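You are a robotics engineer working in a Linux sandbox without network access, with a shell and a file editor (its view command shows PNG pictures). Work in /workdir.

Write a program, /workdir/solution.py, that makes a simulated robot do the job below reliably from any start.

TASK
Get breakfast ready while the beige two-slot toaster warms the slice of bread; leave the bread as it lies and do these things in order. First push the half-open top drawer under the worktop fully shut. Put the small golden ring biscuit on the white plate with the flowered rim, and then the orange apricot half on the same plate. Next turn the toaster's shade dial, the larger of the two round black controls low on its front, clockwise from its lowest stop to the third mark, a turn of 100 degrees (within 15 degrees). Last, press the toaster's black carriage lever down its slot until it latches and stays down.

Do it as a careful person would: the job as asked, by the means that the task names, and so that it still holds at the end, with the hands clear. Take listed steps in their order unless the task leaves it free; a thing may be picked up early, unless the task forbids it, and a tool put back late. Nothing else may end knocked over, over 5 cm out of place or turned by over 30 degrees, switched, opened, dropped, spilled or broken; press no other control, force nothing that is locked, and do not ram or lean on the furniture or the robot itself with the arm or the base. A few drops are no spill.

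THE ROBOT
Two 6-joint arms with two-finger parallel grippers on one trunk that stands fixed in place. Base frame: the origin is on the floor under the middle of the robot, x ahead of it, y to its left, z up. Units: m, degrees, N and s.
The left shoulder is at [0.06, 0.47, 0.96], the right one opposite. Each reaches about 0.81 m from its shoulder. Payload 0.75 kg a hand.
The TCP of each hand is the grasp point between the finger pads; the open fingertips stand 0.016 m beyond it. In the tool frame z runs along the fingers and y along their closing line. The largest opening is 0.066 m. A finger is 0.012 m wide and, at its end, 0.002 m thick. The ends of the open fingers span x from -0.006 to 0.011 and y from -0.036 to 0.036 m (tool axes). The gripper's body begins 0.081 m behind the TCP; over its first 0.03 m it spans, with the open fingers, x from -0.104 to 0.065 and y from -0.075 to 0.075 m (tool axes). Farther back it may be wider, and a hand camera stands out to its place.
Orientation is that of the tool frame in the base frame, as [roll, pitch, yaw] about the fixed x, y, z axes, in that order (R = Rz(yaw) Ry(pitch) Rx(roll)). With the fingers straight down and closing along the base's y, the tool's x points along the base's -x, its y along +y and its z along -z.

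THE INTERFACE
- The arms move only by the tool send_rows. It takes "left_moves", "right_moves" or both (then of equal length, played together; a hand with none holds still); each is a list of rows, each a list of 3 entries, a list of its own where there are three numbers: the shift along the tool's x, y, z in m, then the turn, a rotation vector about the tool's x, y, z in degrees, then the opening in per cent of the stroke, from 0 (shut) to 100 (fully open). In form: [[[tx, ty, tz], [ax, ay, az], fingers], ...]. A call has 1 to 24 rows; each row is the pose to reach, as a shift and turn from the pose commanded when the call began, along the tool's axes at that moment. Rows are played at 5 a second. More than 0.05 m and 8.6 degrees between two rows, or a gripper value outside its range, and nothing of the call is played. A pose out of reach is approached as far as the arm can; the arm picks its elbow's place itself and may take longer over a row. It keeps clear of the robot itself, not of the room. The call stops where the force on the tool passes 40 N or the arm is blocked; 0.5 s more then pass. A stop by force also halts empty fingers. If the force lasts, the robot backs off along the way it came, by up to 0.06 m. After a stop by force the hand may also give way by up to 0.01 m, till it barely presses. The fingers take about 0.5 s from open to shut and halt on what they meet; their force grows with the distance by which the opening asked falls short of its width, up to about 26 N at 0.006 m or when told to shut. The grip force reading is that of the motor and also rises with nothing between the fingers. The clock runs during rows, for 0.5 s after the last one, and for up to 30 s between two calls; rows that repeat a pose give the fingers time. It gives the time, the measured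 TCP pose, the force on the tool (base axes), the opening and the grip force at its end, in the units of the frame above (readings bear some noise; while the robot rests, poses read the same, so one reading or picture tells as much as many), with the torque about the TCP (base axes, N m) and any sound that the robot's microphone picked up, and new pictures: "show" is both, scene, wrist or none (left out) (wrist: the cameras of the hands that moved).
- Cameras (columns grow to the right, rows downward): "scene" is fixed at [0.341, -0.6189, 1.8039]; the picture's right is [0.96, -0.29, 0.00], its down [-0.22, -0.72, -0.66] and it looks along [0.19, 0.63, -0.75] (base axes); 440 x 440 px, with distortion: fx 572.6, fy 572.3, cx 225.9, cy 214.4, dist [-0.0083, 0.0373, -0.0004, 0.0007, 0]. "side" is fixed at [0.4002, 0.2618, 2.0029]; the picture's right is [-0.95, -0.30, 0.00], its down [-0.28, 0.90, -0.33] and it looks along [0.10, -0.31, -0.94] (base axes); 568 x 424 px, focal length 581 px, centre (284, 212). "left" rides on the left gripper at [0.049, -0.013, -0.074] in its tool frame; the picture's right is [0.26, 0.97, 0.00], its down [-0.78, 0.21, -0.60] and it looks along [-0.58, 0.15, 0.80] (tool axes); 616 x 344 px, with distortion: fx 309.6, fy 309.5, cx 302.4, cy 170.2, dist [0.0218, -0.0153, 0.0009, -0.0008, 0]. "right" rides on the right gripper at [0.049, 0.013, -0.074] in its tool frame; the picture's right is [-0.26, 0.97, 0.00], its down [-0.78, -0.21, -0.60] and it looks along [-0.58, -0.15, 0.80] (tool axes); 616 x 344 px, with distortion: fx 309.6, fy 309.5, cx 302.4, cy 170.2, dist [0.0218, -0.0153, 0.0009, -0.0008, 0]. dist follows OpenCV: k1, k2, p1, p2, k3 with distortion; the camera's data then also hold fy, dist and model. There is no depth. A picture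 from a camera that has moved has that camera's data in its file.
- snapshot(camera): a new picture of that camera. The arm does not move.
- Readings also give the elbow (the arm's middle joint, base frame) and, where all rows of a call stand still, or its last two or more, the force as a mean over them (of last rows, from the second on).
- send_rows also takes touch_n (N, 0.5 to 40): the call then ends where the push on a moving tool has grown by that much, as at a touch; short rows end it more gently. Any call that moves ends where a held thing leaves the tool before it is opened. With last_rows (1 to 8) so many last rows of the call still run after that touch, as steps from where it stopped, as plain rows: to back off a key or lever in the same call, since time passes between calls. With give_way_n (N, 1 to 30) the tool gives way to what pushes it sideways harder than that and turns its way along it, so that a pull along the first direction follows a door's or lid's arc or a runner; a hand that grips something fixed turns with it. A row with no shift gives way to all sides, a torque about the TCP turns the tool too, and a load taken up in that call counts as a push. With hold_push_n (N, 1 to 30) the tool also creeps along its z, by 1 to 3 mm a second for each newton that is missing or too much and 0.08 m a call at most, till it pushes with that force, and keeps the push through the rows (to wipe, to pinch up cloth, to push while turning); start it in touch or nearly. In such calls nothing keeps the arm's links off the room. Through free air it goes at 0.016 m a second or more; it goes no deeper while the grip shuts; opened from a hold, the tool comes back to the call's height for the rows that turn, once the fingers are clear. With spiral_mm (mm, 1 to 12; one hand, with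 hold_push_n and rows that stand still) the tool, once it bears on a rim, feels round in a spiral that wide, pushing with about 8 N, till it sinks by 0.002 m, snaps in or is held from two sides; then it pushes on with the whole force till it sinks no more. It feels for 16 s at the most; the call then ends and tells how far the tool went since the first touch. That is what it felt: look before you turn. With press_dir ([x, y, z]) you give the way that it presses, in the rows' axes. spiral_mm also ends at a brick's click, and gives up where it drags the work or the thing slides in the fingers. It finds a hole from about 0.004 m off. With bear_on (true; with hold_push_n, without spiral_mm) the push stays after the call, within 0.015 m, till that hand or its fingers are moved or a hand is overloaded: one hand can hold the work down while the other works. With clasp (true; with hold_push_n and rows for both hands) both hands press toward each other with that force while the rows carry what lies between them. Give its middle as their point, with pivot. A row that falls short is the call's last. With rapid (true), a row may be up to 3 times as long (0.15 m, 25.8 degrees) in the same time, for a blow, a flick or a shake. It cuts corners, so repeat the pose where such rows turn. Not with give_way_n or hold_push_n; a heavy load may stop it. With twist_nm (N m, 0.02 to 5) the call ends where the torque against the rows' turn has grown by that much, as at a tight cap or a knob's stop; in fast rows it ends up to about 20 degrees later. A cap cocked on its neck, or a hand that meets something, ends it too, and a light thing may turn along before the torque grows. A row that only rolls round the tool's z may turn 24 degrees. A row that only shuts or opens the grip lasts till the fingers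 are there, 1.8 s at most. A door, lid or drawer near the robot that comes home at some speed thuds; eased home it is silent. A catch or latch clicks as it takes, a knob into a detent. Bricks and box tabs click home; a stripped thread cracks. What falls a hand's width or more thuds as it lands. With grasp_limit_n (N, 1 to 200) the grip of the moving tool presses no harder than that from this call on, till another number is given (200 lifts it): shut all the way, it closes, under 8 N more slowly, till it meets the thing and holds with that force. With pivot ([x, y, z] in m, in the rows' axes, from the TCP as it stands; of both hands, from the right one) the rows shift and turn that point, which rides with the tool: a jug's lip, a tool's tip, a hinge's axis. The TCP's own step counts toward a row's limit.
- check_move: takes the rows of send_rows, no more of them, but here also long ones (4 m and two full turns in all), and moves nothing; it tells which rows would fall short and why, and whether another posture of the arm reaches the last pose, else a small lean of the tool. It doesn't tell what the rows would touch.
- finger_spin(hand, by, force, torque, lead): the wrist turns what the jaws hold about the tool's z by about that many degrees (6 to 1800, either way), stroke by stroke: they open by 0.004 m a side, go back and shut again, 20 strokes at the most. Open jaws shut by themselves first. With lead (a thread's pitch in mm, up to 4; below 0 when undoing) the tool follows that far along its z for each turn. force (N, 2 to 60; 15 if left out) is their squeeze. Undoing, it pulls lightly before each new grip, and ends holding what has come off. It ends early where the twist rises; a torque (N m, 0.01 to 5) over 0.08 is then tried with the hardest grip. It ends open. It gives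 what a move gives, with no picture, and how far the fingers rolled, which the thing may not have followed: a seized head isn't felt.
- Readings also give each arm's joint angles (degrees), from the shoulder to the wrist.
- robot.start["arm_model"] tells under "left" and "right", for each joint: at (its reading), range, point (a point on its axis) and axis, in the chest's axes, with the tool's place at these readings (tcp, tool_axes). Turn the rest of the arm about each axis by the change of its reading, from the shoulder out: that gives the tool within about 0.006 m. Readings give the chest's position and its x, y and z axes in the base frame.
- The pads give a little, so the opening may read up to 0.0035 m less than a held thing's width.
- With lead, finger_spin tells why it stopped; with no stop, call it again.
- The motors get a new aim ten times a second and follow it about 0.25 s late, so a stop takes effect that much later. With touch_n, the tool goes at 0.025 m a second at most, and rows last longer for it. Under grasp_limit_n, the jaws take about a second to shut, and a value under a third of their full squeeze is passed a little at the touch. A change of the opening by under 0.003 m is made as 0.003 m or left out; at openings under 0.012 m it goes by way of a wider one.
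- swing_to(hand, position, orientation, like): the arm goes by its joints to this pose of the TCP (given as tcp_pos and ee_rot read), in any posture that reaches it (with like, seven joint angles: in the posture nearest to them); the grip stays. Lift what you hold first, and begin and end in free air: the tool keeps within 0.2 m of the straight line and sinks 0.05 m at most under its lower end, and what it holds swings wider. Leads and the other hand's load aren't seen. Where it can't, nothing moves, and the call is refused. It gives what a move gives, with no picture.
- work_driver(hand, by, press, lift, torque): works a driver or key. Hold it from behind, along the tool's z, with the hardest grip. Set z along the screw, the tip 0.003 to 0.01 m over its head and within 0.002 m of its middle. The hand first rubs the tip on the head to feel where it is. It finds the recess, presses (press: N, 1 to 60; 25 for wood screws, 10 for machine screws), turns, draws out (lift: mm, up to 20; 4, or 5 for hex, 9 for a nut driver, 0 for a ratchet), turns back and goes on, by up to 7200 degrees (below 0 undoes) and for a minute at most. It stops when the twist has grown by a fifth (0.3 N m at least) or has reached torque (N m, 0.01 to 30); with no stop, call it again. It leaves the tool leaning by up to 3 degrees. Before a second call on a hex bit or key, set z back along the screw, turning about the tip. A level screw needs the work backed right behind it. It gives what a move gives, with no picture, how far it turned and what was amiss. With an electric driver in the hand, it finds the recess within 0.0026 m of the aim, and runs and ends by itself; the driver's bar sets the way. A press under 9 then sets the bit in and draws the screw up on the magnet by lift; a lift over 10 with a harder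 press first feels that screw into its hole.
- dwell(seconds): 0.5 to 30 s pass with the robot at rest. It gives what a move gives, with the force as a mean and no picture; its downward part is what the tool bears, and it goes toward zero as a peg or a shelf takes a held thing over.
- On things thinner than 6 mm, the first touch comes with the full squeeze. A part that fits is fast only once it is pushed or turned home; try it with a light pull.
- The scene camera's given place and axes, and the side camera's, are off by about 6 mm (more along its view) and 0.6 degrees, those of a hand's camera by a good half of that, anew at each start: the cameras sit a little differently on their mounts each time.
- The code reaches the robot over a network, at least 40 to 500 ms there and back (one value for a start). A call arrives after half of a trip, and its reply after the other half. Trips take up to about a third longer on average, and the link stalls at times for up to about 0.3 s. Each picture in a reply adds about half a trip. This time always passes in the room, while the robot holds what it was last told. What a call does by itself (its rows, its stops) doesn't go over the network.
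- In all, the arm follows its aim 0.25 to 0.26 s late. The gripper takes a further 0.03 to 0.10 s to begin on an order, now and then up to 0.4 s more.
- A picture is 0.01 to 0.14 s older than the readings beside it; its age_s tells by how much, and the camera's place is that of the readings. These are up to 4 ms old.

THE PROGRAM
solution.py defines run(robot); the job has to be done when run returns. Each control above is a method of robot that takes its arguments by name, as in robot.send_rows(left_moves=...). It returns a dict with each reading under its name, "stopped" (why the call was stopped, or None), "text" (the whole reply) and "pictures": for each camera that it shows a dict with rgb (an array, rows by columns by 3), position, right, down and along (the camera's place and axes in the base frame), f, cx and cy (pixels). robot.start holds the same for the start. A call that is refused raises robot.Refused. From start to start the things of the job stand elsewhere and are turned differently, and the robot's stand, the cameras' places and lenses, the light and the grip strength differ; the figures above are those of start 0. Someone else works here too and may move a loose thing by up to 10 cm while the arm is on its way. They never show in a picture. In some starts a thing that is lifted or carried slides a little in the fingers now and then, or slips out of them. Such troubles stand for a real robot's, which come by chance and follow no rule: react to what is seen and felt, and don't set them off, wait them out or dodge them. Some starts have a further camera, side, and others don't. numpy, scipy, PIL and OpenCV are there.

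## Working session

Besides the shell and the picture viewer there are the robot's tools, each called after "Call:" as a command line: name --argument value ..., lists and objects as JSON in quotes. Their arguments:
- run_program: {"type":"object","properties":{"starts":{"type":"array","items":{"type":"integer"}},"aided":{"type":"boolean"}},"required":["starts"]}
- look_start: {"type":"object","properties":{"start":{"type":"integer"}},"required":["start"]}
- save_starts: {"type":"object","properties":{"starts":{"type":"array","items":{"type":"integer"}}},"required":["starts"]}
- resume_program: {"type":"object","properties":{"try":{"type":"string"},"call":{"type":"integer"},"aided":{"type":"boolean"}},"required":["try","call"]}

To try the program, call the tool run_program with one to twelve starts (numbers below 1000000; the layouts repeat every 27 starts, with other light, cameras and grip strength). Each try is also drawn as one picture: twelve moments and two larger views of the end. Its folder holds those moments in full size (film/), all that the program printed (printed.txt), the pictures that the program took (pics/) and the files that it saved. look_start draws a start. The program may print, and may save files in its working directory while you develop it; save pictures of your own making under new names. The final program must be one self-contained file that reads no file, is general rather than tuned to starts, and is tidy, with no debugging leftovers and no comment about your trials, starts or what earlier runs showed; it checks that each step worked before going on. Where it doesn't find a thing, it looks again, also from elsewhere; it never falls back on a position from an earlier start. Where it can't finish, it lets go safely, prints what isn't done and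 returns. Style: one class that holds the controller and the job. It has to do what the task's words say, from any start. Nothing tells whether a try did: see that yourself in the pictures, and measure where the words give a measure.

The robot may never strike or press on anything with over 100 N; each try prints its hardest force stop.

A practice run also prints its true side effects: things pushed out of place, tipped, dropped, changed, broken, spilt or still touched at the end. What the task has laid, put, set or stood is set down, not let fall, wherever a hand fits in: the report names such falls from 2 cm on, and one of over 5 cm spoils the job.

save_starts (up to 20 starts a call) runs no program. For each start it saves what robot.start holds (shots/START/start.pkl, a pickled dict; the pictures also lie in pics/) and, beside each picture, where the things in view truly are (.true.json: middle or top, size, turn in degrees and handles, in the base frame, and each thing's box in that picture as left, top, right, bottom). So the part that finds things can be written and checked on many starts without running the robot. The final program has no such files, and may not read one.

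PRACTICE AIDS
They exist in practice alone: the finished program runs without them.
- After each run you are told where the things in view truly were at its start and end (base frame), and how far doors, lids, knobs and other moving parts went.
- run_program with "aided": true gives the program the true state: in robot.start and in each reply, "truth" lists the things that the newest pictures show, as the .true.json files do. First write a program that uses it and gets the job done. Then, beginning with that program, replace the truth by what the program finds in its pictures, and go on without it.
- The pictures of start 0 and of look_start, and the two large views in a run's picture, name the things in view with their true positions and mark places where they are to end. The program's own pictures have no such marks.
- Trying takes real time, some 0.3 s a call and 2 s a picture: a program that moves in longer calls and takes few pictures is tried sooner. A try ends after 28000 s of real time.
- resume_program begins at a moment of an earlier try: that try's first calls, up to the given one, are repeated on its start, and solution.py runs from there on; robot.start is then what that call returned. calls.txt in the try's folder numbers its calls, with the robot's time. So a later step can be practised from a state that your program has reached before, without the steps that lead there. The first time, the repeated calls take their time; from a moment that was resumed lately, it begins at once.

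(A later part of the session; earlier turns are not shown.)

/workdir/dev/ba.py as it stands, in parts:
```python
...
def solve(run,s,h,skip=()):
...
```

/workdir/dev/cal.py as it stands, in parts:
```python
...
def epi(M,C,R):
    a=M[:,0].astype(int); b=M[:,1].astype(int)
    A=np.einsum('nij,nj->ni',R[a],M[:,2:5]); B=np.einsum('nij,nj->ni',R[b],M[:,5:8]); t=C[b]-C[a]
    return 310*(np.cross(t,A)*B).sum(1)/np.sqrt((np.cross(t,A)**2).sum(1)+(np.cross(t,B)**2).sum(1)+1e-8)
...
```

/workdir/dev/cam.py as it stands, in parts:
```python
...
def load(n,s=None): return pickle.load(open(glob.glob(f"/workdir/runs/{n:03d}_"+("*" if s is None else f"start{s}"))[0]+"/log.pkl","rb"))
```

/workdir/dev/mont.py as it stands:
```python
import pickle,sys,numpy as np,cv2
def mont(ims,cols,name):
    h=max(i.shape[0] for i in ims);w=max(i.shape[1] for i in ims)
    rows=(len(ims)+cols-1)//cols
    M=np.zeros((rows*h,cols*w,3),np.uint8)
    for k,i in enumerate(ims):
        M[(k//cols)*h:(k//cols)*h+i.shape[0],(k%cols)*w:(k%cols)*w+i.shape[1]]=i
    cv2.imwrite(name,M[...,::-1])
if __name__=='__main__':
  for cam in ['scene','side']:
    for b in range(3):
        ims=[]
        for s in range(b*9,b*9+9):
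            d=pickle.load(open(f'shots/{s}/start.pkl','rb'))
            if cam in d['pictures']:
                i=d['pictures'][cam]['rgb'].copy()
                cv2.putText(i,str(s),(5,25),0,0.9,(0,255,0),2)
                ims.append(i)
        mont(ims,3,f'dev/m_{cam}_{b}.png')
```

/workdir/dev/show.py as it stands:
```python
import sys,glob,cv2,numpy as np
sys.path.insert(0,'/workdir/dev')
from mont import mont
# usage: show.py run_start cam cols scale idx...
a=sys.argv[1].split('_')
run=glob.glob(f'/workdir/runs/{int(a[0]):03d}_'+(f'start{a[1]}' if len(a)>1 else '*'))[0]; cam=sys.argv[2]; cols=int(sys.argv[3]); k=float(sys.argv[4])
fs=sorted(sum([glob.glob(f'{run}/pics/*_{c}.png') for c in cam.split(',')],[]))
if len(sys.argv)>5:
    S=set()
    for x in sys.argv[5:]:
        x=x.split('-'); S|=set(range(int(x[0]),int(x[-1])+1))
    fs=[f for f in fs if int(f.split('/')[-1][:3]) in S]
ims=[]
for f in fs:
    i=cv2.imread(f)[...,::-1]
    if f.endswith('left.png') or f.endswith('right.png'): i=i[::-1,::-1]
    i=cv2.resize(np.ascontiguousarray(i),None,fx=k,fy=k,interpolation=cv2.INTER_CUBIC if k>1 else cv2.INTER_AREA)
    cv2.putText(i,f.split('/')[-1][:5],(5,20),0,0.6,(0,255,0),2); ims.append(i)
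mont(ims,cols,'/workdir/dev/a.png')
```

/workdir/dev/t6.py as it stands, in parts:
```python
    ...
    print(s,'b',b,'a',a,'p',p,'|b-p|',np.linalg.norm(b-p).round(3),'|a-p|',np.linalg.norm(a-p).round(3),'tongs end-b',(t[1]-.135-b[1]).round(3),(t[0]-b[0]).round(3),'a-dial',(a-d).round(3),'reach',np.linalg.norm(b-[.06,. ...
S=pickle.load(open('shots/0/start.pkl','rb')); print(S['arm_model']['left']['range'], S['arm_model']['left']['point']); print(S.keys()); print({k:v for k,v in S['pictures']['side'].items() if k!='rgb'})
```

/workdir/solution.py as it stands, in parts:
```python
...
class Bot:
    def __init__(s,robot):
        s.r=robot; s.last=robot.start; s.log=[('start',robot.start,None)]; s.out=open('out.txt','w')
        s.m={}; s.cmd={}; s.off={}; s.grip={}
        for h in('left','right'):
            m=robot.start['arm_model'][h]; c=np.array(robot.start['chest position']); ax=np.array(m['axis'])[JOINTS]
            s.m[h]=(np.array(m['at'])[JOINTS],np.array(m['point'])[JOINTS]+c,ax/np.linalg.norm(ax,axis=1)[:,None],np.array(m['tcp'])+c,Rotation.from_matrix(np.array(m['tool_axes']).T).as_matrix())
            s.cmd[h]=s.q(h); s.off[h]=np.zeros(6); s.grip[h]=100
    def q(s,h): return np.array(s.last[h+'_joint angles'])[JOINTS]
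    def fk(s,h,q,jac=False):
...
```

```bash
mkdir -p /workdir/dev/src; cd /workdir; cat > dev/src/a_head.py <<'EOF'
"""Breakfast: shut the drawer, plate the biscuit and the apricot, set the dial, press the lever.

The joint readings and the hand cameras' mounts are a little off, so each arm first calibrates
itself from pictures of the room. Things are then found roughly with the fixed cameras and
exactly with the camera of the hand that is to touch them. Lengths are in m, angles in degrees.
"""
from types import SimpleNamespace as Record

import cv2
import numpy as np
from scipy.optimize import least_squares
from scipy.spatial.transform import Rotation

# The arms.
JOINTS = [0, 1, 3, 4, 5, 6]  # the readings that belong to real joints
REACH = 0.601  # from the shoulder to the wrist's centre
WRIST = 0.2  # from the wrist's centre to the TCP
# How far each joint rests from its aim after it has moved up, and after it has moved down.
LAG_UP = np.array([-0.15, 0.1, -0.15, -0.2, -0.25, -0.22])
LAG_DOWN = np.array([0.15, 2.6, 0.95, 0.2, 0.4, 0.22])
# Spread of the unknowns: six joint offsets, the camera's shift (mm) and the camera's turn.
SPREAD = np.array([1.3, 0.4, 0.4, 3, 1.5, 3.5, 3.5, 3.5, 3.5, 0.25, 0.25, 0.25])

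# The hand, in tool axes.
STROKE = 0.066
TIP_CORNER = np.array([0.0079, 0.0335, 0.016])  # of an open finger, on the camera's side

# Free poses of the left hand, mirrored for the right: x, y, z, heading, tilt, roll.
PARK = (0.30, 0.47, 1.15, 0, 5, 0)
SURVEY = [(0.33, 0.56, 1.10, -25, 15, 0), (0.36, 0.44, 1.05, -10, 20, 35),
          (0.34, 0.32, 1.00, -10, 5, -25), (0.36, 0.20, 0.97, 0, 15, 0),
          (0.40, 0.12, 1.08, 10, 10, 0), (0.46, 0.20, 1.12, -15, 25, -35),
          (0.48, 0.32, 1.06, -25, 30, 20), (0.42, 0.42, 1.16, -15, 20, 0)]

# The kitchen.
TOP = 0.91  # height of the worktop
UP = np.array([0.0, 0.0, 1.0])


def turn(vector):
    """Rotation matrix of a rotation vector."""
    return cv2.Rodrigues(np.radians(np.asarray(vector, float)))[0]


def turn_vector(matrix):
    return Rotation.from_matrix(matrix).as_rotvec(degrees=True)


def hand_axes(heading, tilt, roll=0):
    """Tool axes with the fingers tilted from straight down toward a heading, camera below."""
    return turn([0, 0, heading]) @ turn([0, 180 - tilt, 0]) @ turn([0, 0, roll])


def unit(v):
    return v / np.linalg.norm(v, axis=-1, keepdims=True)


def bearing(v):
    return np.degrees(np.arctan2(v[1], v[0]))


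def apart(a, b):
    """Level distance between two places."""
    return np.linalg.norm((a - b)[..., :2], axis=-1)


class Breakfast:
    """The controller of both arms and the job. A step that can't be done raises RuntimeError."""

    def __init__(self, robot):
        self.robot = robot
        self.state = robot.start
        self.arms = self.left, self.right = self.new_arm('left', 1), self.new_arm('right', -1)
        self.fixed_cameras = [n for n in robot.start['pictures'] if n not in ('left', 'right')]

    # ---- Arm model

    def new_arm(self, name, side):
        model = self.state['arm_model'][name]
        chest = np.array(self.state['chest position'])
        points = np.array(model['point'])[JOINTS] + chest
        arm = Record(name=name, side=side, points=points, shoulder=points[1],
                     at=np.array(model['at'])[JOINTS], axes=unit(np.array(model['axis'])[JOINTS]),
                     tcp=np.array(model['tcp']) + chest,
                     tool=Rotation.from_matrix(np.transpose(model['tool_axes'])).as_matrix(),
                     errors=np.zeros(12), opening=STROKE)
        arm.aim = self.joints(arm)
        place, axes, _ = self.forward(arm, arm.aim)
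        view = self.new_view(self.state['pictures'][name])
        arm.mount = axes.T @ (view.place - place), axes.T @ view.axes
        return arm

    def joints(self, arm):
        return np.array(self.state[arm.name + '_joint angles'])[JOINTS]

    @staticmethod
    def forward(arm, q):
        """TCP, tool axes and Jacobian at these joint angles."""
        spin, shift, axes, points = np.eye(3), np.zeros(3), [], []
        for axis, point, angle in zip(arm.axes, arm.points, q - arm.at):
            axes.append(spin @ axis)
            points.append(spin @ point + shift)
            spin = spin @ turn(axis * angle)
            shift = points[-1] - spin @ point
        place = spin @ arm.tcp + shift
        return place, spin @ arm.tool, np.hstack([np.cross(axes, place - points), axes]).T

    def inverse(self, arm, place, axes, q):
        """The joint angles near q that give this pose."""
        for _ in range(100):
            now, now_axes, jacobian = self.forward(arm, q)
            miss = np.r_[place - now, np.radians(turn_vector(axes @ now_axes.T))]
            if np.abs(miss).max() < 2e-5:
                return q
            step = np.linalg.solve(jacobian.T @ jacobian + 1e-6 * np.eye(6), jacobian.T @ miss)
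            q = q + np.degrees(step * min(1, 0.25 / np.abs(step).max()))
        raise RuntimeError(f'the {arm.name} arm cannot reach {np.round(place, 2)}')

    @staticmethod
    def reaches(arm, place, axes):
        return np.linalg.norm(place - WRIST * axes[:, 2] - arm.shoulder) <= REACH

    def pose(self, arm):
        """Where the tool truly is."""
        return self.forward(arm, self.joints(arm) + arm.errors[:6])[:2]

    # ---- Motion

    def swing(self, arm, place, axes):
        """A long move through free air, by the joints, with the wrist unflipped."""
        seed = np.array([bearing(place - arm.shoulder), 10.0, 80, 0, 40, 0])
        q = (self.inverse(arm, place, axes, seed) + 180) % 360 - 180
        if abs(q[3]) > 90:
            q[3:] = q[3] - 180 * np.sign(q[3]), -q[4], q[5] - 180 * np.sign(q[5])
        q = self.inverse(arm, place, axes, q) - arm.errors[:6]
        place, axes, _ = self.forward(arm, q)
        self.state = self.robot.swing_to(
            hand=arm.name, position=place.tolist(), like=np.insert(q, 2, 0).tolist(),
            orientation=Rotation.from_matrix(axes).as_euler('xyz', degrees=True).tolist())
        arm.aim = q

    def station(self, arm, pose):
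        x, y, z, heading, tilt, roll = pose
        self.swing(arm, np.array([x, arm.side * y, z]),
                   hand_axes(arm.side * heading, tilt, arm.side * roll))

    # ---- Pictures

    @staticmethod
    def new_view(picture):
        """A picture with its camera, and its colours relative to the white things in it."""
        rgb = cv2.GaussianBlur(picture['rgb'].astype(np.float32), (0, 0), 0.7) + 4
        rgb /= np.median(rgb[rgb[..., 2] >= np.percentile(rgb[..., 2], 92)], axis=0)
        axes = np.c_[picture['right'], picture['down'], picture['along']]
        return Record(
            raw=picture['rgb'], red=rgb[..., 0], green=rgb[..., 1] / rgb[..., 0],
            yellow=1 - rgb[..., 2] / rgb[..., 0], free=np.ones(rgb.shape[:2], bool),
            place=np.array(picture['position']), axes=Rotation.from_matrix(axes).as_matrix(),
            lens=np.array([[picture['f'], 0, picture['cx']],
                           [0, picture.get('fy', picture['f']), picture['cy']], [0, 0, 1.0]]),
            warp=np.array(picture.get('dist', np.zeros(5)), float))

    def camera_pose(self, arm, q, errors):
        place, axes, _ = self.forward(arm, q + errors[:6])
        return (place + axes @ (arm.mount[0] + errors[6:9] / 1000),
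                axes @ arm.mount[1] @ turn(errors[9:]))

    def look(self, arm):
        """A new view from the hand's camera."""
        self.state = self.robot.snapshot(camera=arm.name)
        view = self.new_view(self.state['pictures'][arm.name])
        view.joints = self.joints(arm)
        view.place, view.axes = self.camera_pose(arm, view.joints, arm.errors)
        view.free = getattr(arm, 'free', view.free)
        return view

    def overviews(self):
        """New views from the fixed cameras, one by one."""
        for name in self.fixed_cameras:
            self.state = self.robot.snapshot(camera=name)
            yield self.new_view(self.state['pictures'][name])

    @staticmethod
    def sights(view, pixels):
        """Directions of these pixels in the camera's own axes."""
        flat = cv2.undistortPoints(np.reshape(pixels, (-1, 1, 2)).astype(float), view.lens, view.warp)
        return unit(np.c_[flat[:, 0], np.ones(len(flat))])

    def rays(self, view, pixels):
        return self.sights(view, pixels) @ view.axes.T

    def on_plane(self, view, pixels, point, normal=UP):
        rays = self.rays(view, pixels)
        return view.place + rays * ((point - view.place) @ normal / (rays @ normal))[:, None]

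    @staticmethod
    def project(view, points):
        """Pixels of these points; far outside the picture for points beside or behind it."""
        local = (points - view.place) @ view.axes
        flat = local[..., :2] / np.maximum(local[..., 2:], 1e-6)
        radius2 = np.minimum((flat ** 2).sum(-1, keepdims=True), 1.6)
        flat *= 1 + radius2 * (view.warp[0] + radius2 * view.warp[1])
        return np.clip(flat * np.diag(view.lens)[:2] + view.lens[:2, 2], -1e4, 1e4)

    def sample(self, view, image, points):
        """The image's values at these points; NaN where they are not in sight."""
        pixels = self.project(view, points).astype(np.float32)
        image = np.where(view.free, image, np.nan).astype(np.float32)
        values = cv2.remap(image, pixels.reshape(len(pixels), -1, 2), None, cv2.INTER_LINEAR,
                           borderValue=np.nan)
        return values.reshape(points.shape[:-1])

    # ---- Calibration

    def calibrate(self, arm):
        """Surveys the room and fits the arm's errors so that all its views agree."""
        views = [self.look(arm)]
        for attempt in range(3):
            for pose in SURVEY:
                self.station(arm, np.add(pose, attempt * np.array([-0.02, 0.02, 0.02, 5, 4, 8])))
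                views.append(self.look(arm))
            if self.fit_errors(arm, views):
                break
        else:
            raise RuntimeError(f'the {arm.name} arm could not be calibrated')
        for view in views:
            view.place, view.axes = self.camera_pose(arm, view.joints, arm.errors)
            view.free = arm.free
        arm.survey = views
        self.station(arm, PARK)

    def fit_errors(self, arm, views):
        """Fits arm.errors to matched features and to the fingertips; True if the fit is sound."""
        brightest = np.max([view.raw.max(axis=2) for view in views], axis=0)
        shade = cv2.GaussianBlur(brightest, (0, 0), 1) < 0.55 * np.percentile(brightest, 85)
        arm.free = cv2.dilate(shade.astype(np.uint8), np.ones((7, 7))) == 0
        first, second, sights_1, sights_2 = self.match(views, arm.free)
        corners = TIP_CORNER * [[1, -1, 1], [1, 1, 1]]
        corner_sights = self.fingertips(arm, views[0], brightest, corners)
        focal = views[0].lens[0, 0]

        def gaps(errors):
            """By how many pixels the two rays of each match miss each other."""
            places, axes = map(np.array, zip(*(self.camera_pose(arm, v.joints, errors) for v in views)))
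            base = places[second] - places[first]
            ray_1 = np.einsum('nij,nj->ni', axes[first], sights_1)
            ray_2 = np.einsum('nij,nj->ni', axes[second], sights_2)
            normal_1, normal_2 = np.cross(base, ray_1), np.cross(base, ray_2)
            return focal * (normal_1 * ray_2).sum(1) / np.sqrt((normal_1 ** 2 + normal_2 ** 2).sum(1))

        def misfit(errors, scale):
            tips = unit(corners - arm.mount[0] - errors[6:9] / 1000) @ arm.mount[1] @ turn(errors[9:])
            tip_gaps = focal * (tips - corner_sights).ravel()
            return np.r_[np.arcsinh(gaps(errors) / scale), np.arcsinh(tip_gaps / 0.5), errors / SPREAD]

        errors = np.zeros(12)
        for scale in (16, 6, 2, 0.6):
            errors = least_squares(misfit, errors, x_scale=SPREAD, loss='soft_l1', args=(scale,)).x
        arm.errors = errors
        fitting = np.abs(gaps(errors)) < 1
        return fitting.sum() >= 150 and fitting.mean() > 0.6

    def match(self, views, free):
        """Features seen in two views: both views' numbers and the feature's direction in each."""
        sift, features = cv2.SIFT_create(contrastThreshold=0.015), []
        for view in views:
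            grey = cv2.GaussianBlur(cv2.cvtColor(view.raw, cv2.COLOR_RGB2GRAY), (0, 0), 0.6)
            keys, looks = sift.detectAndCompute(grey, cv2.erode(free.astype(np.uint8), np.ones((5, 5))))
            if len(keys) >= 12:
                features.append((views.index(view), self.sights(view, np.array([k.pt for k in keys]) - 0.25),
                                 np.sqrt(looks / looks.sum(axis=1, keepdims=True))))
        found = []
        for n, (first, sights_1, looks_1) in enumerate(features):
            for second, sights_2, looks_2 in features[n + 1:]:
                pairs = [(sights_1[best.queryIdx], sights_2[best.trainIdx])
                         for best, other in cv2.BFMatcher().knnMatch(looks_1, looks_2, k=2)
                         if best.distance < 0.75 * other.distance]
                if len(pairs) < 12:
                    continue
                a, b = np.swapaxes(pairs, 0, 1)
                _, agree = cv2.findEssentialMat(a[:, :2] / a[:, 2:], b[:, :2] / b[:, 2:], np.eye(3),
                                                cv2.RANSAC, 0.999, 1 / views[0].lens[0, 0])
                if agree is not None and agree.sum() >= 12:
                    found += [(first, second, *pair) for pair, ok in zip(pairs, agree.ravel()) if ok]
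        if not found:
            raise RuntimeError('the hand camera shows nothing to calibrate by')
        return map(np.array, zip(*found))

    def fingertips(self, arm, view, brightest, corners):
        """Directions of the fingertips' corners, which stay dark in every view."""
        mounted = Record(**{**vars(view), 'place': arm.mount[0], 'axes': arm.mount[1]})
        pixels = []
        for corner in corners:
            outward = np.array([1, -0.9 * np.sign(corner[1]), 0.3]) / 1000
            guess, beyond = self.project(mounted, np.array([corner, corner + outward]))
            patch = cv2.getRectSubPix(brightest.astype(np.float32), (101, 101), tuple(guess))
            patch = cv2.resize(patch, None, fx=4, fy=4, interpolation=cv2.INTER_CUBIC)
            dark = (patch < np.percentile(patch, [2, 75]).mean()).astype(np.uint8)
            _, labels, stats, _ = cv2.connectedComponentsWithStats(dark)
            finger = np.argwhere(labels == 1 + stats[1:, cv2.CC_STAT_AREA].argmax())[:, ::-1]
            finger = (finger + 0.5) / 4 - 50.5 + guess
            lead = finger @ unit(beyond - guess)
            pixels.append(finger[lead > lead.max() - 1].mean(axis=0))
        return self.sights(view, pixels)
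EOF
sed -i 's/for view in views:\n            grey/XX/' dev/src/a_head.py
python3 - <<'EOF'
p='/workdir/dev/src/a_head.py'; s=open(p).read()
s=s.replace("""        for view in views:
            grey =""","""        for number, view in enumerate(views):
            grey =""").replace("views.index(view)","number")
open(p,'w').write(s)
EOF
cat > dev/hook.py <<'EOF'

import pickle as _pk, time as _tm, traceback as _tb
np.set_printoptions(suppress=True,linewidth=200)
class Spy:
    def __init__(s,robot):
        s._r=robot; s.start=robot.start; s.Refused=robot.Refused; s.log=[('start',{},robot.start,None)]; s.job=None; s.out=open('out.txt','w')
    def __getattr__(s,name):
        f=getattr(s._r,name)
        def call(**kw):
            import sys
            fr=sys._getframe(1); tags=[]
            while fr and len(tags)<4 and fr.f_code.co_name!='run': tags.append(fr.f_code.co_name); fr=fr.f_back
            rep=f(**kw); j=s.job
            s.log.append((name,kw,rep,(tags,{a.name:(a.errors.copy(),a.aim.copy()) for a in j.arms})))
            h=kw.get('hand') or ('left' if 'left_moves' in kw else 'right' if 'right_moves' in kw else None)
            if h:
                a=getattr(j,h); q=np.array(rep[h+'_joint angles'])[JOINTS]; p,R,_=j.forward(a,q+a.errors[:6])
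                extra=[l[:90] for l in rep['text'].split('\n') if not l.startswith(('left','right','chest','time'))]
                tr=[t['now'] for t in rep.get('truth',[]) if t['name'] in('toaster lever','toaster browning dial','top right sink run drawer')]
                print(len(s.log)-1,h[0],'<'.join(tags),(p*1e3).round(1),'tilt',round(np.degrees(np.arccos(-R[2,2])),1),'F',np.round(rep[h+'_force']),'w',rep[h+'_gripper_width'],rep[h+'_finger_force'],*tr,*extra,file=s.out)
            else: print(len(s.log)-1,name,kw,'<'.join(tags),file=s.out)
            return rep
        return call
def dbg(*a): print('   #',*[np.round(x,4) if isinstance(x,(np.ndarray,float)) else x for x in a],file=SPY.out)
def run(robot):
    global SPY
    SPY=Spy(robot); SPY.job=job=Breakfast(SPY)
    try: experiment(job)
    except Exception: print(_tb.format_exc()[-600:]); _tb.print_exc(file=SPY.out)
    finally:
        SPY.out.close(); _pk.dump(SPY.log,open('log.pkl','wb'))
EOF
cat > dev/e6.py <<'EOF'
def experiment(j):
    T={t['name']:t for t in j.state['truth']}
    ap=np.array(T['apricot half']['centre']); bi=np.array(T['ring biscuit']['centre']); pl=np.array(T['floral plate']['centre']); d=np.array(T['toaster browning dial']['centre'])
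    def view(arm,c,dist,el,tilt,daz=0):
        az=bearing(c-arm.shoulder)+daz; R=hand_axes(az,tilt); cam=c+turn([0,0,az])@[-np.cos(np.radians(el)),0,np.sin(np.radians(el))]*dist
        p=cam-R@arm.mount[0]
        while not j.reaches(arm,p,R): p=p-.005*turn([0,0,az])[:,0]
        j.swing(arm,p,R); j.look(arm)
    j.calibrate(j.right)
    a=j.right
    view(a,pl,.33,35,30); view(a,ap,.22,45,25); view(a,ap,.16,33,45)
    view(a,d+[0,.03,.05],.26,12,45,-35); view(a,d+[0,.03,.05],.25,20,40,-5); view(a,d,.16,15,50,-30)
    j.station(a,PARK)
    a=j.left; j.calibrate(a)
    view(a,pl,.28,45,25); view(a,bi,.22,45,25); view(a,bi,.15,36,38)
    j.station(a,PARK)
    list(j.overviews())
EOF
cat dev/src/a_head.py dev/hook.py dev/e6.py > solution.py
cat > dev/t7.py <<'EOF'
import sys; sys.path.insert(0,'/workdir'); import pickle, numpy as np
import solution as S
class R:
    start=pickle.load(open('/workdir/shots/0/start.pkl','rb'))
    def swing_to(s,**k): print(k['hand'],np.round(k['position'],3),np.round(k['like'])); return s.start
j=S.Breakfast(R())
for p in S.SURVEY+[S.PARK]: j.station(j.right,p)
j.swing(j.right,np.array([.38,-.2,.835]),S.hand_axes(10,72))
j.swing(j.right,np.array([.6,-.2,.835]),S.hand_axes(10,72))
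for a in(-50,-35,0,15,35): j.swing(j.right,np.array([.678,-.15,.953]),S.turn([a,0,0])@S.hand_axes(0,57))
for z in(1.1,1.0): j.swing(j.right,np.array([.675,-.12,z]),S.hand_axes(20,62))
EOF
python3 dev/t7.py
```

```text
right [ 0.33 -0.56  1.1 ] [-27. -20.   0. 104.  12.  87. -51.]
right [ 0.36 -0.44  1.05] [  4. -24.   0. 118.   2.  66. -41.]
right [ 0.34 -0.32  1.  ] [ 29. -10.   0. 112.  -2.  72.  45.]
right [ 0.36 -0.2   0.97] [ 47.   4.   0. 104. -12.  62.  52.]
right [ 0.4  -0.12  1.08] [49. 24.  0. 53. -9. 98. 58.]
right [ 0.46 -0.2   1.12] [ 38.  10.   0.  70. -10.  78.  58.]
right [ 0.48 -0.32  1.06] [ 18.  -2.   0.  98.   4.  55. -28.]
right [ 0.42 -0.42  1.16] [  6. -10.   0.  84.   3.  86.  -8.]
right [ 0.3  -0.47  1.15] [  0. -23.   0.  96.  -0. 102.  -0.]
right [ 0.38  -0.2    0.835] [ 61.  30.   0. 136.  55. -64. -11.]
right [ 0.6   -0.2    0.835] [ 34.  43.   0. 101.  37. -40. -22.]Traceback (most recent call last):
  File "/workdir/dev/t7.py", line 10, in <module>
    for a in(-50,-35,0,15,35): j.swing(j.right,np.array([.678,-.15,.953]),S.turn([a,0,0])@S.hand_axes(0,57))
                               ~~~~~~~^^^^^^^^^^^^^^^^^^^^^^^^^^^^^^^^^^^^^^^^^^^^^^^^^^^^^^^^^^^^^^^^^^^^^^
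  File "/workdir/solution.py", line 132, in swing
    q = (self.inverse(arm, place, axes, seed) + 180) % 360 - 180
         ~~~~~~~~~~~~^^^^^^^^^^^^^^^^^^^^^^^^
  File "/workdir/solution.py", line 117, in inverse
    raise RuntimeError(f'the {arm.name} arm cannot reach {np.round(place, 2)}')
RuntimeError: the right arm cannot reach [ 0.68 -0.15  0.95]
```

```bash
cd /workdir; cat > dev/t7.py <<'EOF'
import sys; sys.path.insert(0,'/workdir'); import pickle, numpy as np
import solution as S
class R:
    start=pickle.load(open('/workdir/shots/0/start.pkl','rb'))
    def swing_to(s,**k): print(k['hand'],np.round(k['position'],3),np.round(k['like']),end=' '); return s.start
j=S.Breakfast(R())
for ti in (57,62):
 for a in(-40,-30,-15,0,15,30,40,50):
  Rm=S.turn([a,0,0])@S.hand_axes(0,ti); p=np.array([.692,-.15,.948])-Rm@[0,0,.014]
  print(ti,a,np.linalg.norm(p-.2*Rm[:,2]-j.right.shoulder).round(3),end=' ')
  try: j.swing(j.right,p,Rm)
  except RuntimeError: pass
  pts=np.array([[.065,.028,-.066],[.065,-.002,-.066],[.02,.075,-.081],[.02,-.075,-.081],[.065,.075,-.081],[.065,-.075,-.081]])@Rm.T+p
  print((pts[:,2]-.91).round(3))
for z in(1.1,1.0): j.swing(j.right,np.array([.675,-.12,z]),S.hand_axes(20,62))
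EOF
python3 dev/t7.py
```

```text
57 -40 0.606 right [ 0.68  -0.145  0.954] [ 41.  70.   0.  14. -61.  69.  28.] [ 0.012  0.031  0.017  0.113 -0.012  0.084]
57 -30 0.596 right [ 0.68  -0.146  0.955] [ 40.  60.   0.  31. -58.  61.  40.] [ 0.015  0.03   0.031  0.106 -0.002  0.073]
57 -15 0.581 right [ 0.68  -0.148  0.955] [ 38.  53.   0.  44. -54.  51.  53.] [0.02  0.028 0.052 0.091 0.016 0.055]
57 0 0.564 right [ 0.68  -0.15   0.956] [ 35.  47.   0.  54. -50.  39.  64.] [0.027 0.027 0.073 0.073 0.035 0.035]
57 15 0.547 right [ 0.68  -0.152  0.955] [ 33.  43.   0.  62. -48.  27.  75.] [0.035 0.027 0.091 0.052 0.055 0.016]
57 30 0.53 right [ 0.68  -0.154  0.955] [ 30.  41.   0.  69. -50.  14.  89.] [ 0.043  0.028  0.106  0.031  0.073 -0.002]
57 40 0.52 right [ 0.68  -0.155  0.954] [ 28.  40.   0.  73. -67.   6. 114.] [ 0.048  0.028  0.113  0.017  0.084 -0.012]
57 50 0.512 right [ 0.68  -0.156  0.953] [27. 40.  0. 76.  6. -5. 50.] [ 0.052  0.029  0.118  0.003  0.094 -0.021]
62 -40 0.59 right [ 0.68  -0.146  0.953] [ 41.  60.   0.  37. -69.  59.  42.] [ 0.005  0.024  0.01   0.107 -0.02   0.076]
62 -30 0.582 right [ 0.68  -0.147  0.954] [ 40.  56.   0.  43. -67.  54.  50.] [ 0.007  0.022  0.024  0.099 -0.011  0.064]
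62 -15 0.569 right [ 0.68  -0.148  0.954] [ 38.  50.   0.  52. -64.  46.  63.] [0.012 0.019 0.045 0.083 0.006 0.045]
62 0 0.554 right [ 0.68  -0.15   0.955] [ 36.  46.   0.  59. -62.  36.  76.] [0.018 0.018 0.065 0.065 0.025 0.025]
62 15 0.538 right [ 0.68  -0.152  0.954] [ 34.  43.   0.  66. -65.  25.  92.] [0.026 0.018 0.083 0.045 0.045 0.006]
62 30 0.524 right [ 0.68  -0.153  0.954] [ 31.  41.   0.  71. -80.  15. 119.] [ 0.035  0.02   0.099  0.024  0.064 -0.011]
62 40 0.516 right [ 0.68  -0.154  0.953] [ 30.  40.   0.  75.  73. -11. -25.] [ 0.041  0.022  0.107  0.01   0.076 -0.02 ]
62 50 0.508 right [ 0.68  -0.155  0.952] [ 29.  40.   0.  77.  33. -12.  23.] [ 0.047  0.024  0.113 -0.002  0.087 -0.028]
right [ 0.675 -0.12   1.1  ] [ 33.  40.   0.  42. -19.  38.  21.] right [ 0.675 -0.12   1.   ] [ 33.  40.   0.  60. -33.  21.  37.] 
```

Call:
run_program --starts '[10,11,13,17,8,20]' --aided true

```text
start 10: the program ran to its end; ended at 1 s after 1 calls; force stops 0; side effects: none; picture: runs/008_start10/film.png
truly, at the start (base frame, m): top right sink run drawer middle [0.732, -0.206, 0.778], slid to 0.09 (shut 0.0, open 0.475); ring biscuit middle [0.646, 0.279, 0.915], turned -51.0 degrees; floral plate middle [0.66, 0.1, 0.92], turned 90.0 degrees; apricot half middle [0.607, -0.154, 0.918], turned 136.0 degrees; toaster browning dial middle [0.692, -0.15, 0.948], turned to 0.0 degrees (shut 0.0, open 250.0); toaster lever middle [0.801, -0.12, 1.036], slid to -0.0 (shut 0.0, open 0.076); tongs middle [0.635, 0.506, 0.925], turned 90.0 degrees
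truly, at the end (base frame, m): top right sink run drawer middle [0.732, -0.206, 0.778], slid to 0.09 (shut 0.0, open 0.475); ring biscuit middle [0.646, 0.279, 0.915], turned -51.0 degrees; floral plate middle [0.66, 0.1, 0.92], turned 90.0 degrees; apricot half middle [0.607, -0.154, 0.918], turned 136.0 degrees; toaster browning dial middle [0.692, -0.15, 0.948], turned to 0.0 degrees (shut 0.0, open 250.0); toaster lever middle [0.801, -0.12, 1.036], slid to -0.0 (shut 0.0, open 0.076); tongs middle [0.635, 0.506, 0.925], turned 90.0 degrees
truly, parts that move: top right sink run drawer slides from 0 (shut) to 475 (open) mm: 90 at the start, 90 to 90 on the way, 90 at the end; toaster browning dial turns from 0 (shut) to 250 (open) degrees: 0 at the start, 0 to 0 on the way, 0 at the end; toaster lever slides from 0 (shut) to 76 (open) mm: -0 at the start, -0 to -0 on the way, -0 at the end
t):
  File "solution.py", line 332, in run
    try: experiment(job)
         ~~~~~~~~~~^^^^^
  File "solution.py", line 344, in experiment
    j.calibrate(j.right)
    ~~~~~~~~~~~^^^^^^^^^
  File "solution.py", line 217, in calibrate
    views = [self.look(arm)]
             ~~~~~~~~~^^^^^
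  File "solution.py", line 172, in look
    view.joints = self.joints(arm)
                  ~~~~~~~~~~~^^^^^
  File "solution.py", line 94, in joints
    return np.array(self.state[arm.name + '_joint angles'])[JOINTS]
                    ~~~~~~~~~~^^^^^^^^^^^^^^^^^^^^^^^^^^^^
KeyError: 'right_joint angles'

start 11: the program ran to its end; ended at 0 s after 1 calls; force stops 0; side effects: none; picture: runs/008_start11/film.png
truly, at the start (base frame, m): top right sink run drawer middle [0.732, -0.206, 0.778], slid to 0.09 (shut 0.0, open 0.475); ring biscuit middle [0.723, 0.308, 0.915], turned 15.0 degrees; floral plate middle [0.66, 0.1, 0.92], turned 90.0 degrees; apricot half middle [0.622, -0.087, 0.918], turned -62.0 degrees; toaster browning dial middle [0.692, -0.15, 0.948], turned to 0.0 degrees (shut 0.0, open 250.0); toaster lever middle [0.801, -0.12, 1.036], slid to -0.0 (shut 0.0, open 0.076); tongs middle [0.635, 0.506, 0.925], turned 90.0 degrees
truly, at the end (base frame, m): top right sink run drawer middle [0.732, -0.206, 0.778], slid to 0.09 (shut 0.0, open 0.475); ring biscuit middle [0.723, 0.308, 0.915], turned 15.0 degrees; floral plate middle [0.66, 0.1, 0.92], turned 90.0 degrees; apricot half middle [0.622, -0.087, 0.918], turned -62.0 degrees; toaster browning dial middle [0.692, -0.15, 0.948], turned to 0.0 degrees (shut 0.0, open 250.0); toaster lever middle [0.801, -0.12, 1.036], slid to -0.0 (shut 0.0, open 0.076); tongs middle [0.635, 0.506, 0.925], turned 90.0 degrees
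truly, parts that move: top right sink run drawer slides from 0 (shut) to 475 (open) mm: 90 at the start, 90 to 90 on the way, 90 at the end; toaster browning dial turns from 0 (shut) to 250 (open) degrees: 0 at the start, 0 to 0 on the way, 0 at the end; toaster lever slides from 0 (shut) to 76 (open) mm: -0 at the start, -0 to -0 on the way, -0 at the end
t):
  File "solution.py", line 332, in run
    try: experiment(job)
         ~~~~~~~~~~^^^^^
  File "solution.py", line 344, in experiment
    j.calibrate(j.right)
    ~~~~~~~~~~~^^^^^^^^^
  File "solution.py", line 217, in calibrate
    views = [self.look(arm)]
             ~~~~~~~~~^^^^^
  File "solution.py", line 172, in look
    view.joints = self.joints(arm)
                  ~~~~~~~~~~~^^^^^
  File "solution.py", line 94, in joints
    return np.array(self.state[arm.name + '_joint angles'])[JOINTS]
                    ~~~~~~~~~~^^^^^^^^^^^^^^^^^^^^^^^^^^^^
KeyError: 'right_joint angles'

start 13: the program ran to its end; ended at 0 s after 1 calls; force stops 0; side effects: none; picture: runs/008_start13/film.png
truly, at the start (base frame, m): top right sink run drawer middle [0.732, -0.206, 0.778], slid to 0.09 (shut 0.0, open 0.475); ring biscuit middle [0.724, 0.292, 0.915], turned 80.0 degrees; floral plate middle [0.66, 0.1, 0.92], turned 90.0 degrees; apricot half middle [0.656, -0.108, 0.918], turned 137.0 degrees; toaster browning dial middle [0.692, -0.15, 0.948], turned to 0.0 degrees (shut 0.0, open 250.0); toaster lever middle [0.801, -0.12, 1.036], slid to -0.0 (shut 0.0, open 0.076); tongs middle [0.635, 0.506, 0.925], turned 90.0 degrees
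truly, at the end (base frame, m): top right sink run drawer middle [0.732, -0.206, 0.778], slid to 0.09 (shut 0.0, open 0.475); ring biscuit middle [0.724, 0.292, 0.915], turned 80.0 degrees; floral plate middle [0.66, 0.1, 0.92], turned 90.0 degrees; apricot half middle [0.656, -0.108, 0.918], turned 137.0 degrees; toaster browning dial middle [0.692, -0.15, 0.948], turned to 0.0 degrees (shut 0.0, open 250.0); toaster lever middle [0.801, -0.12, 1.036], slid to -0.0 (shut 0.0, open 0.076); tongs middle [0.635, 0.506, 0.925], turned 90.0 degrees
truly, parts that move: top right sink run drawer slides from 0 (shut) to 475 (open) mm: 90 at the start, 90 to 90 on the way, 90 at the end; toaster browning dial turns from 0 (shut) to 250 (open) degrees: 0 at the start, 0 to 0 on the way, 0 at the end; toaster lever slides from 0 (shut) to 76 (open) mm: -0 at the start, -0 to -0 on the way, -0 at the end
t):
  File "solution.py", line 332, in run
    try: experiment(job)
         ~~~~~~~~~~^^^^^
  File "solution.py", line 344, in experiment
    j.calibrate(j.right)
    ~~~~~~~~~~~^^^^^^^^^
  File "solution.py", line 217, in calibrate
    views = [self.look(arm)]
             ~~~~~~~~~^^^^^
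  File "solution.py", line 172, in look
    view.joints = self.joints(arm)
                  ~~~~~~~~~~~^^^^^
  File "solution.py", line 94, in joints
    return np.array(self.state[arm.name + '_joint angles'])[JOINTS]
                    ~~~~~~~~~~^^^^^^^^^^^^^^^^^^^^^^^^^^^^
KeyError: 'right_joint angles'

start 17: the program ran to its end; ended at 0 s after 1 calls; force stops 0; side effects: none; picture: runs/008_start17/film.png
truly, at the start (base frame, m): top right sink run drawer middle [0.732, -0.206, 0.778], slid to 0.09 (shut 0.0, open 0.475); ring biscuit middle [0.716, 0.329, 0.915], turned 45.0 degrees; floral plate middle [0.66, 0.1, 0.92], turned 90.0 degrees; apricot half middle [0.637, -0.138, 0.918], turned 17.0 degrees; toaster browning dial middle [0.692, -0.15, 0.948], turned to 0.0 degrees (shut 0.0, open 250.0); toaster lever middle [0.801, -0.12, 1.036], slid to -0.0 (shut 0.0, open 0.076); tongs middle [0.635, 0.506, 0.925], turned 90.0 degrees
truly, at the end (base frame, m): top right sink run drawer middle [0.732, -0.206, 0.778], slid to 0.09 (shut 0.0, open 0.475); ring biscuit middle [0.716, 0.329, 0.915], turned 45.0 degrees; floral plate middle [0.66, 0.1, 0.92], turned 90.0 degrees; apricot half middle [0.637, -0.138, 0.918], turned 17.0 degrees; toaster browning dial middle [0.692, -0.15, 0.948], turned to 0.0 degrees (shut 0.0, open 250.0); toaster lever middle [0.801, -0.12, 1.036], slid to -0.0 (shut 0.0, open 0.076); tongs middle [0.635, 0.506, 0.925], turned 90.0 degrees
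truly, parts that move: top right sink run drawer slides from 0 (shut) to 475 (open) mm: 90 at the start, 90 to 90 on the way, 90 at the end; toaster browning dial turns from 0 (shut) to 250 (open) degrees: 0 at the start, 0 to 0 on the way, 0 at the end; toaster lever slides from 0 (shut) to 76 (open) mm: -0 at the start, -0 to -0 on the way, -0 at the end
t):
  File "solution.py", line 332, in run
    try: experiment(job)
         ~~~~~~~~~~^^^^^
  File "solution.py", line 344, in experiment
    j.calibrate(j.right)
    ~~~~~~~~~~~^^^^^^^^^
  File "solution.py", line 217, in calibrate
    views = [self.look(arm)]
             ~~~~~~~~~^^^^^
  File "solution.py", line 172, in look
    view.joints = self.joints(arm)
                  ~~~~~~~~~~~^^^^^
  File "solution.py", line 94, in joints
    return np.array(self.state[arm.name + '_joint angles'])[JOINTS]
                    ~~~~~~~~~~^^^^^^^^^^^^^^^^^^^^^^^^^^^^
KeyError: 'right_joint angles'

start 8: the program ran to its end; ended at 0 s after 1 calls; force stops 0; side effects: none; picture: runs/008_start8/film.png
truly, at the start (base frame, m): top right sink run drawer middle [0.732, -0.256, 0.778], slid to 0.09 (shut 0.0, open 0.475); ring biscuit middle [0.671, 0.229, 0.915], turned 20.0 degrees; floral plate middle [0.66, 0.05, 0.92], turned 90.0 degrees; apricot half middle [0.612, -0.096, 0.918], turned -159.0 degrees; toaster browning dial middle [0.692, -0.2, 0.948], turned to 0.0 degrees (shut 0.0, open 250.0); toaster lever middle [0.801, -0.17, 1.036], slid to -0.0 (shut 0.0, open 0.076); tongs middle [0.635, 0.456, 0.925], turned 90.0 degrees
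truly, at the end (base frame, m): top right sink run drawer middle [0.732, -0.256, 0.778], slid to 0.09 (shut 0.0, open 0.475); ring biscuit middle [0.671, 0.229, 0.915], turned 20.0 degrees; floral plate middle [0.66, 0.05, 0.92], turned 90.0 degrees; apricot half middle [0.612, -0.096, 0.918], turned -159.0 degrees; toaster browning dial middle [0.692, -0.2, 0.948], turned to 0.0 degrees (shut 0.0, open 250.0); toaster lever middle [0.801, -0.17, 1.036], slid to -0.0 (shut 0.0, open 0.076); tongs middle [0.635, 0.456, 0.925], turned 90.0 degrees
truly, parts that move: top right sink run drawer slides from 0 (shut) to 475 (open) mm: 90 at the start, 90 to 90 on the way, 90 at the end; toaster browning dial turns from 0 (shut) to 250 (open) degrees: 0 at the start, 0 to 0 on the way, 0 at the end; toaster lever slides from 0 (shut) to 76 (open) mm: -0 at the start, -0 to -0 on the way, -0 at the end
t):
  File "solution.py", line 332, in run
    try: experiment(job)
         ~~~~~~~~~~^^^^^
  File "solution.py", line 344, in experiment
    j.calibrate(j.right)
    ~~~~~~~~~~~^^^^^^^^^
  File "solution.py", line 217, in calibrate
    views = [self.look(arm)]
             ~~~~~~~~~^^^^^
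  File "solution.py", line 172, in look
    view.joints = self.joints(arm)
                  ~~~~~~~~~~~^^^^^
  File "solution.py", line 94, in joints
    return np.array(self.state[arm.name + '_joint angles'])[JOINTS]
                    ~~~~~~~~~~^^^^^^^^^^^^^^^^^^^^^^^^^^^^
KeyError: 'right_joint angles'

start 20: the program ran to its end; ended at 0 s after 1 calls; force stops 0; side effects: none; picture: runs/008_start20/film.png
truly, at the start (base frame, m): top right sink run drawer middle [0.732, -0.206, 0.778], slid to 0.09 (shut 0.0, open 0.475); ring biscuit middle [0.684, 0.327, 0.915], turned -80.0 degrees; floral plate middle [0.655, 0.118, 0.92], turned 0.0 degrees; apricot half middle [0.596, -0.088, 0.918], turned 48.0 degrees; toaster browning dial middle [0.692, -0.15, 0.948], turned to 0.0 degrees (shut 0.0, open 250.0); toaster lever middle [0.801, -0.12, 1.036], slid to -0.0 (shut 0.0, open 0.076); tongs middle [0.635, 0.506, 0.925], turned 90.0 degrees
truly, at the end (base frame, m): top right sink run drawer middle [0.732, -0.206, 0.778], slid to 0.09 (shut 0.0, open 0.475); ring biscuit middle [0.684, 0.327, 0.915], turned -80.0 degrees; floral plate middle [0.655, 0.118, 0.92], turned 0.0 degrees; apricot half middle [0.596, -0.088, 0.918], turned 48.0 degrees; toaster browning dial middle [0.692, -0.15, 0.948], turned to 0.0 degrees (shut 0.0, open 250.0); toaster lever middle [0.801, -0.12, 1.036], slid to -0.0 (shut 0.0, open 0.076); tongs middle [0.635, 0.506, 0.925], turned 90.0 degrees
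truly, parts that move: top right sink run drawer slides from 0 (shut) to 475 (open) mm: 90 at the start, 90 to 90 on the way, 90 at the end; toaster browning dial turns from 0 (shut) to 250 (open) degrees: 0 at the start, 0 to 0 on the way, 0 at the end; toaster lever slides from 0 (shut) to 76 (open) mm: -0 at the start, -0 to -0 on the way, -0 at the end
t):
  File "solution.py", line 332, in run
    try: experiment(job)
         ~~~~~~~~~~^^^^^
  File "solution.py", line 344, in experiment
    j.calibrate(j.right)
    ~~~~~~~~~~~^^^^^^^^^
  File "solution.py", line 217, in calibrate
    views = [self.look(arm)]
             ~~~~~~~~~^^^^^
  File "solution.py", line 172, in look
    view.joints = self.joints(arm)
                  ~~~~~~~~~~~^^^^^
  File "solution.py", line 94, in joints
    return np.array(self.state[arm.name + '_joint angles'])[JOINTS]
                    ~~~~~~~~~~^^^^^^^^^^^^^^^^^^^^^^^^^^^^
KeyError: 'right_joint angles'
```

```bash
cd /workdir; python3 - <<'EOF'
import pickle
L=pickle.load(open('runs/008_start10/log.pkl','rb'))
r=L[1][2]; print(r.keys(), r['text'][:300], {k:v for k,v in r['pictures']['right'].items() if k!='rgb'})
p='/workdir/dev/src/a_head.py'; s=open(p).read()
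s=s.replace("""        self.state = self.robot.snapshot(camera=arm.name)
        view = self.new_view(self.state['pictures'][arm.name])
""","""        view = self.snapshot(arm.name)
""").replace("""    def overviews(self):
        \"\"\"New views from the fixed cameras, one by one.\"\"\"
        for name in self.fixed_cameras:
            self.state = self.robot.snapshot(camera=name)
            yield self.new_view(self.state['pictures'][name])
""","""    def snapshot(self, camera):
        return self.new_view(self.robot.snapshot(camera=camera)['pictures'][camera])
""")
open(p,'w').write(s)
EOF
sed -i 's/list(j.overviews())/[j.snapshot(c) for c in j.fixed_cameras]/' dev/e6.py
sed -i 's/print(_tb.format_exc()\[-600:\])/print(_tb.format_exc()[-200:])/' dev/hook.py
cat dev/src/a_head.py dev/hook.py dev/e6.py > solution.py
```

```text
dict_keys(['stopped', 'text', 'taken', 'truth', 'pictures']) taken {'position': array([ 0.2523, -0.458 ,  1.2331]), 'right': array([ 2.522e-01,  9.677e-01, -8.000e-04]), 'down': array([ 0.7799, -0.2027,  0.5921]), 'along': array([ 0.5728, -0.1499, -0.8059]), 'f': 309.6, 'cx': 302.4, 'cy': 170.2, 'fy': 309.5, 'dist': array([ 0.0218, -0.0153,  0.0009, -0.0008,  0.    ]), 'model': 'radial', 'age_s': 0.075}
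```

Call:
run_program --starts '[13]' --aided true

```text
start 13: the program ran to its end; ended at 65 s after 58 calls; force stops 0; side effects: none; picture: runs/009_start13/film.png
truly, at the start (base frame, m): top right sink run drawer middle [0.732, -0.206, 0.778], slid to 0.09 (shut 0.0, open 0.475); ring biscuit middle [0.724, 0.292, 0.915], turned 80.0 degrees; floral plate middle [0.66, 0.1, 0.92], turned 90.0 degrees; apricot half middle [0.656, -0.108, 0.918], turned 137.0 degrees; toaster browning dial middle [0.692, -0.15, 0.948], turned to 0.0 degrees (shut 0.0, open 250.0); toaster lever middle [0.801, -0.12, 1.036], slid to -0.0 (shut 0.0, open 0.076); tongs middle [0.635, 0.506, 0.925], turned 90.0 degrees
truly, at the end (base frame, m): top right sink run drawer middle [0.732, -0.206, 0.778], slid to 0.09 (shut 0.0, open 0.475); ring biscuit middle [0.724, 0.292, 0.915], turned 80.0 degrees; floral plate middle [0.66, 0.1, 0.92], turned 90.0 degrees; apricot half middle [0.656, -0.108, 0.918], turned 137.0 degrees; toaster browning dial middle [0.692, -0.15, 0.948], turned to 0.0 degrees (shut 0.0, open 250.0); toaster lever middle [0.801, -0.12, 1.036], slid to -0.0 (shut 0.0, open 0.076); tongs middle [0.635, 0.506, 0.925], turned 90.0 degrees
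truly, parts that move: top right sink run drawer slides from 0 (shut) to 475 (open) mm: 90 at the start, 90 to 90 on the way, 90 at the end; toaster browning dial turns from 0 (shut) to 250 (open) degrees: 0 at the start, 0 to 0 on the way, 0 at the end; toaster lever slides from 0 (shut) to 76 (open) mm: -0 at the start, -0 to -0 on the way, -0 at the end; toaster cancel button slides from 0 (shut) to 2 (open) mm: -0 at the start, -0 to -0 on the way, -0 at the end; blender speed dial turns from 0 (shut) to 120 (open) degrees: 0 at the start, 0 to 0 on the way, 0 at the end; waffle iron switch slides from 0 (shut) to 14 (open) mm: -0 at the start, -0 to -0 on the way, -0 at the end; waffle iron lid turns from 0 (shut) to 102 (open) degrees: -0 at the start, -0 to -0 on the way, -0 at the end; second right sink run drawer slides from 0 (shut) to 475 (open) mm: 0 at the start, 0 to 0 on the way, 0 at the end
```

```bash
cd /workdir; python3 dev/show.py 9 right,left 5 0.6; ls runs/009_start13/pics | wc -l
```

```text
66
```

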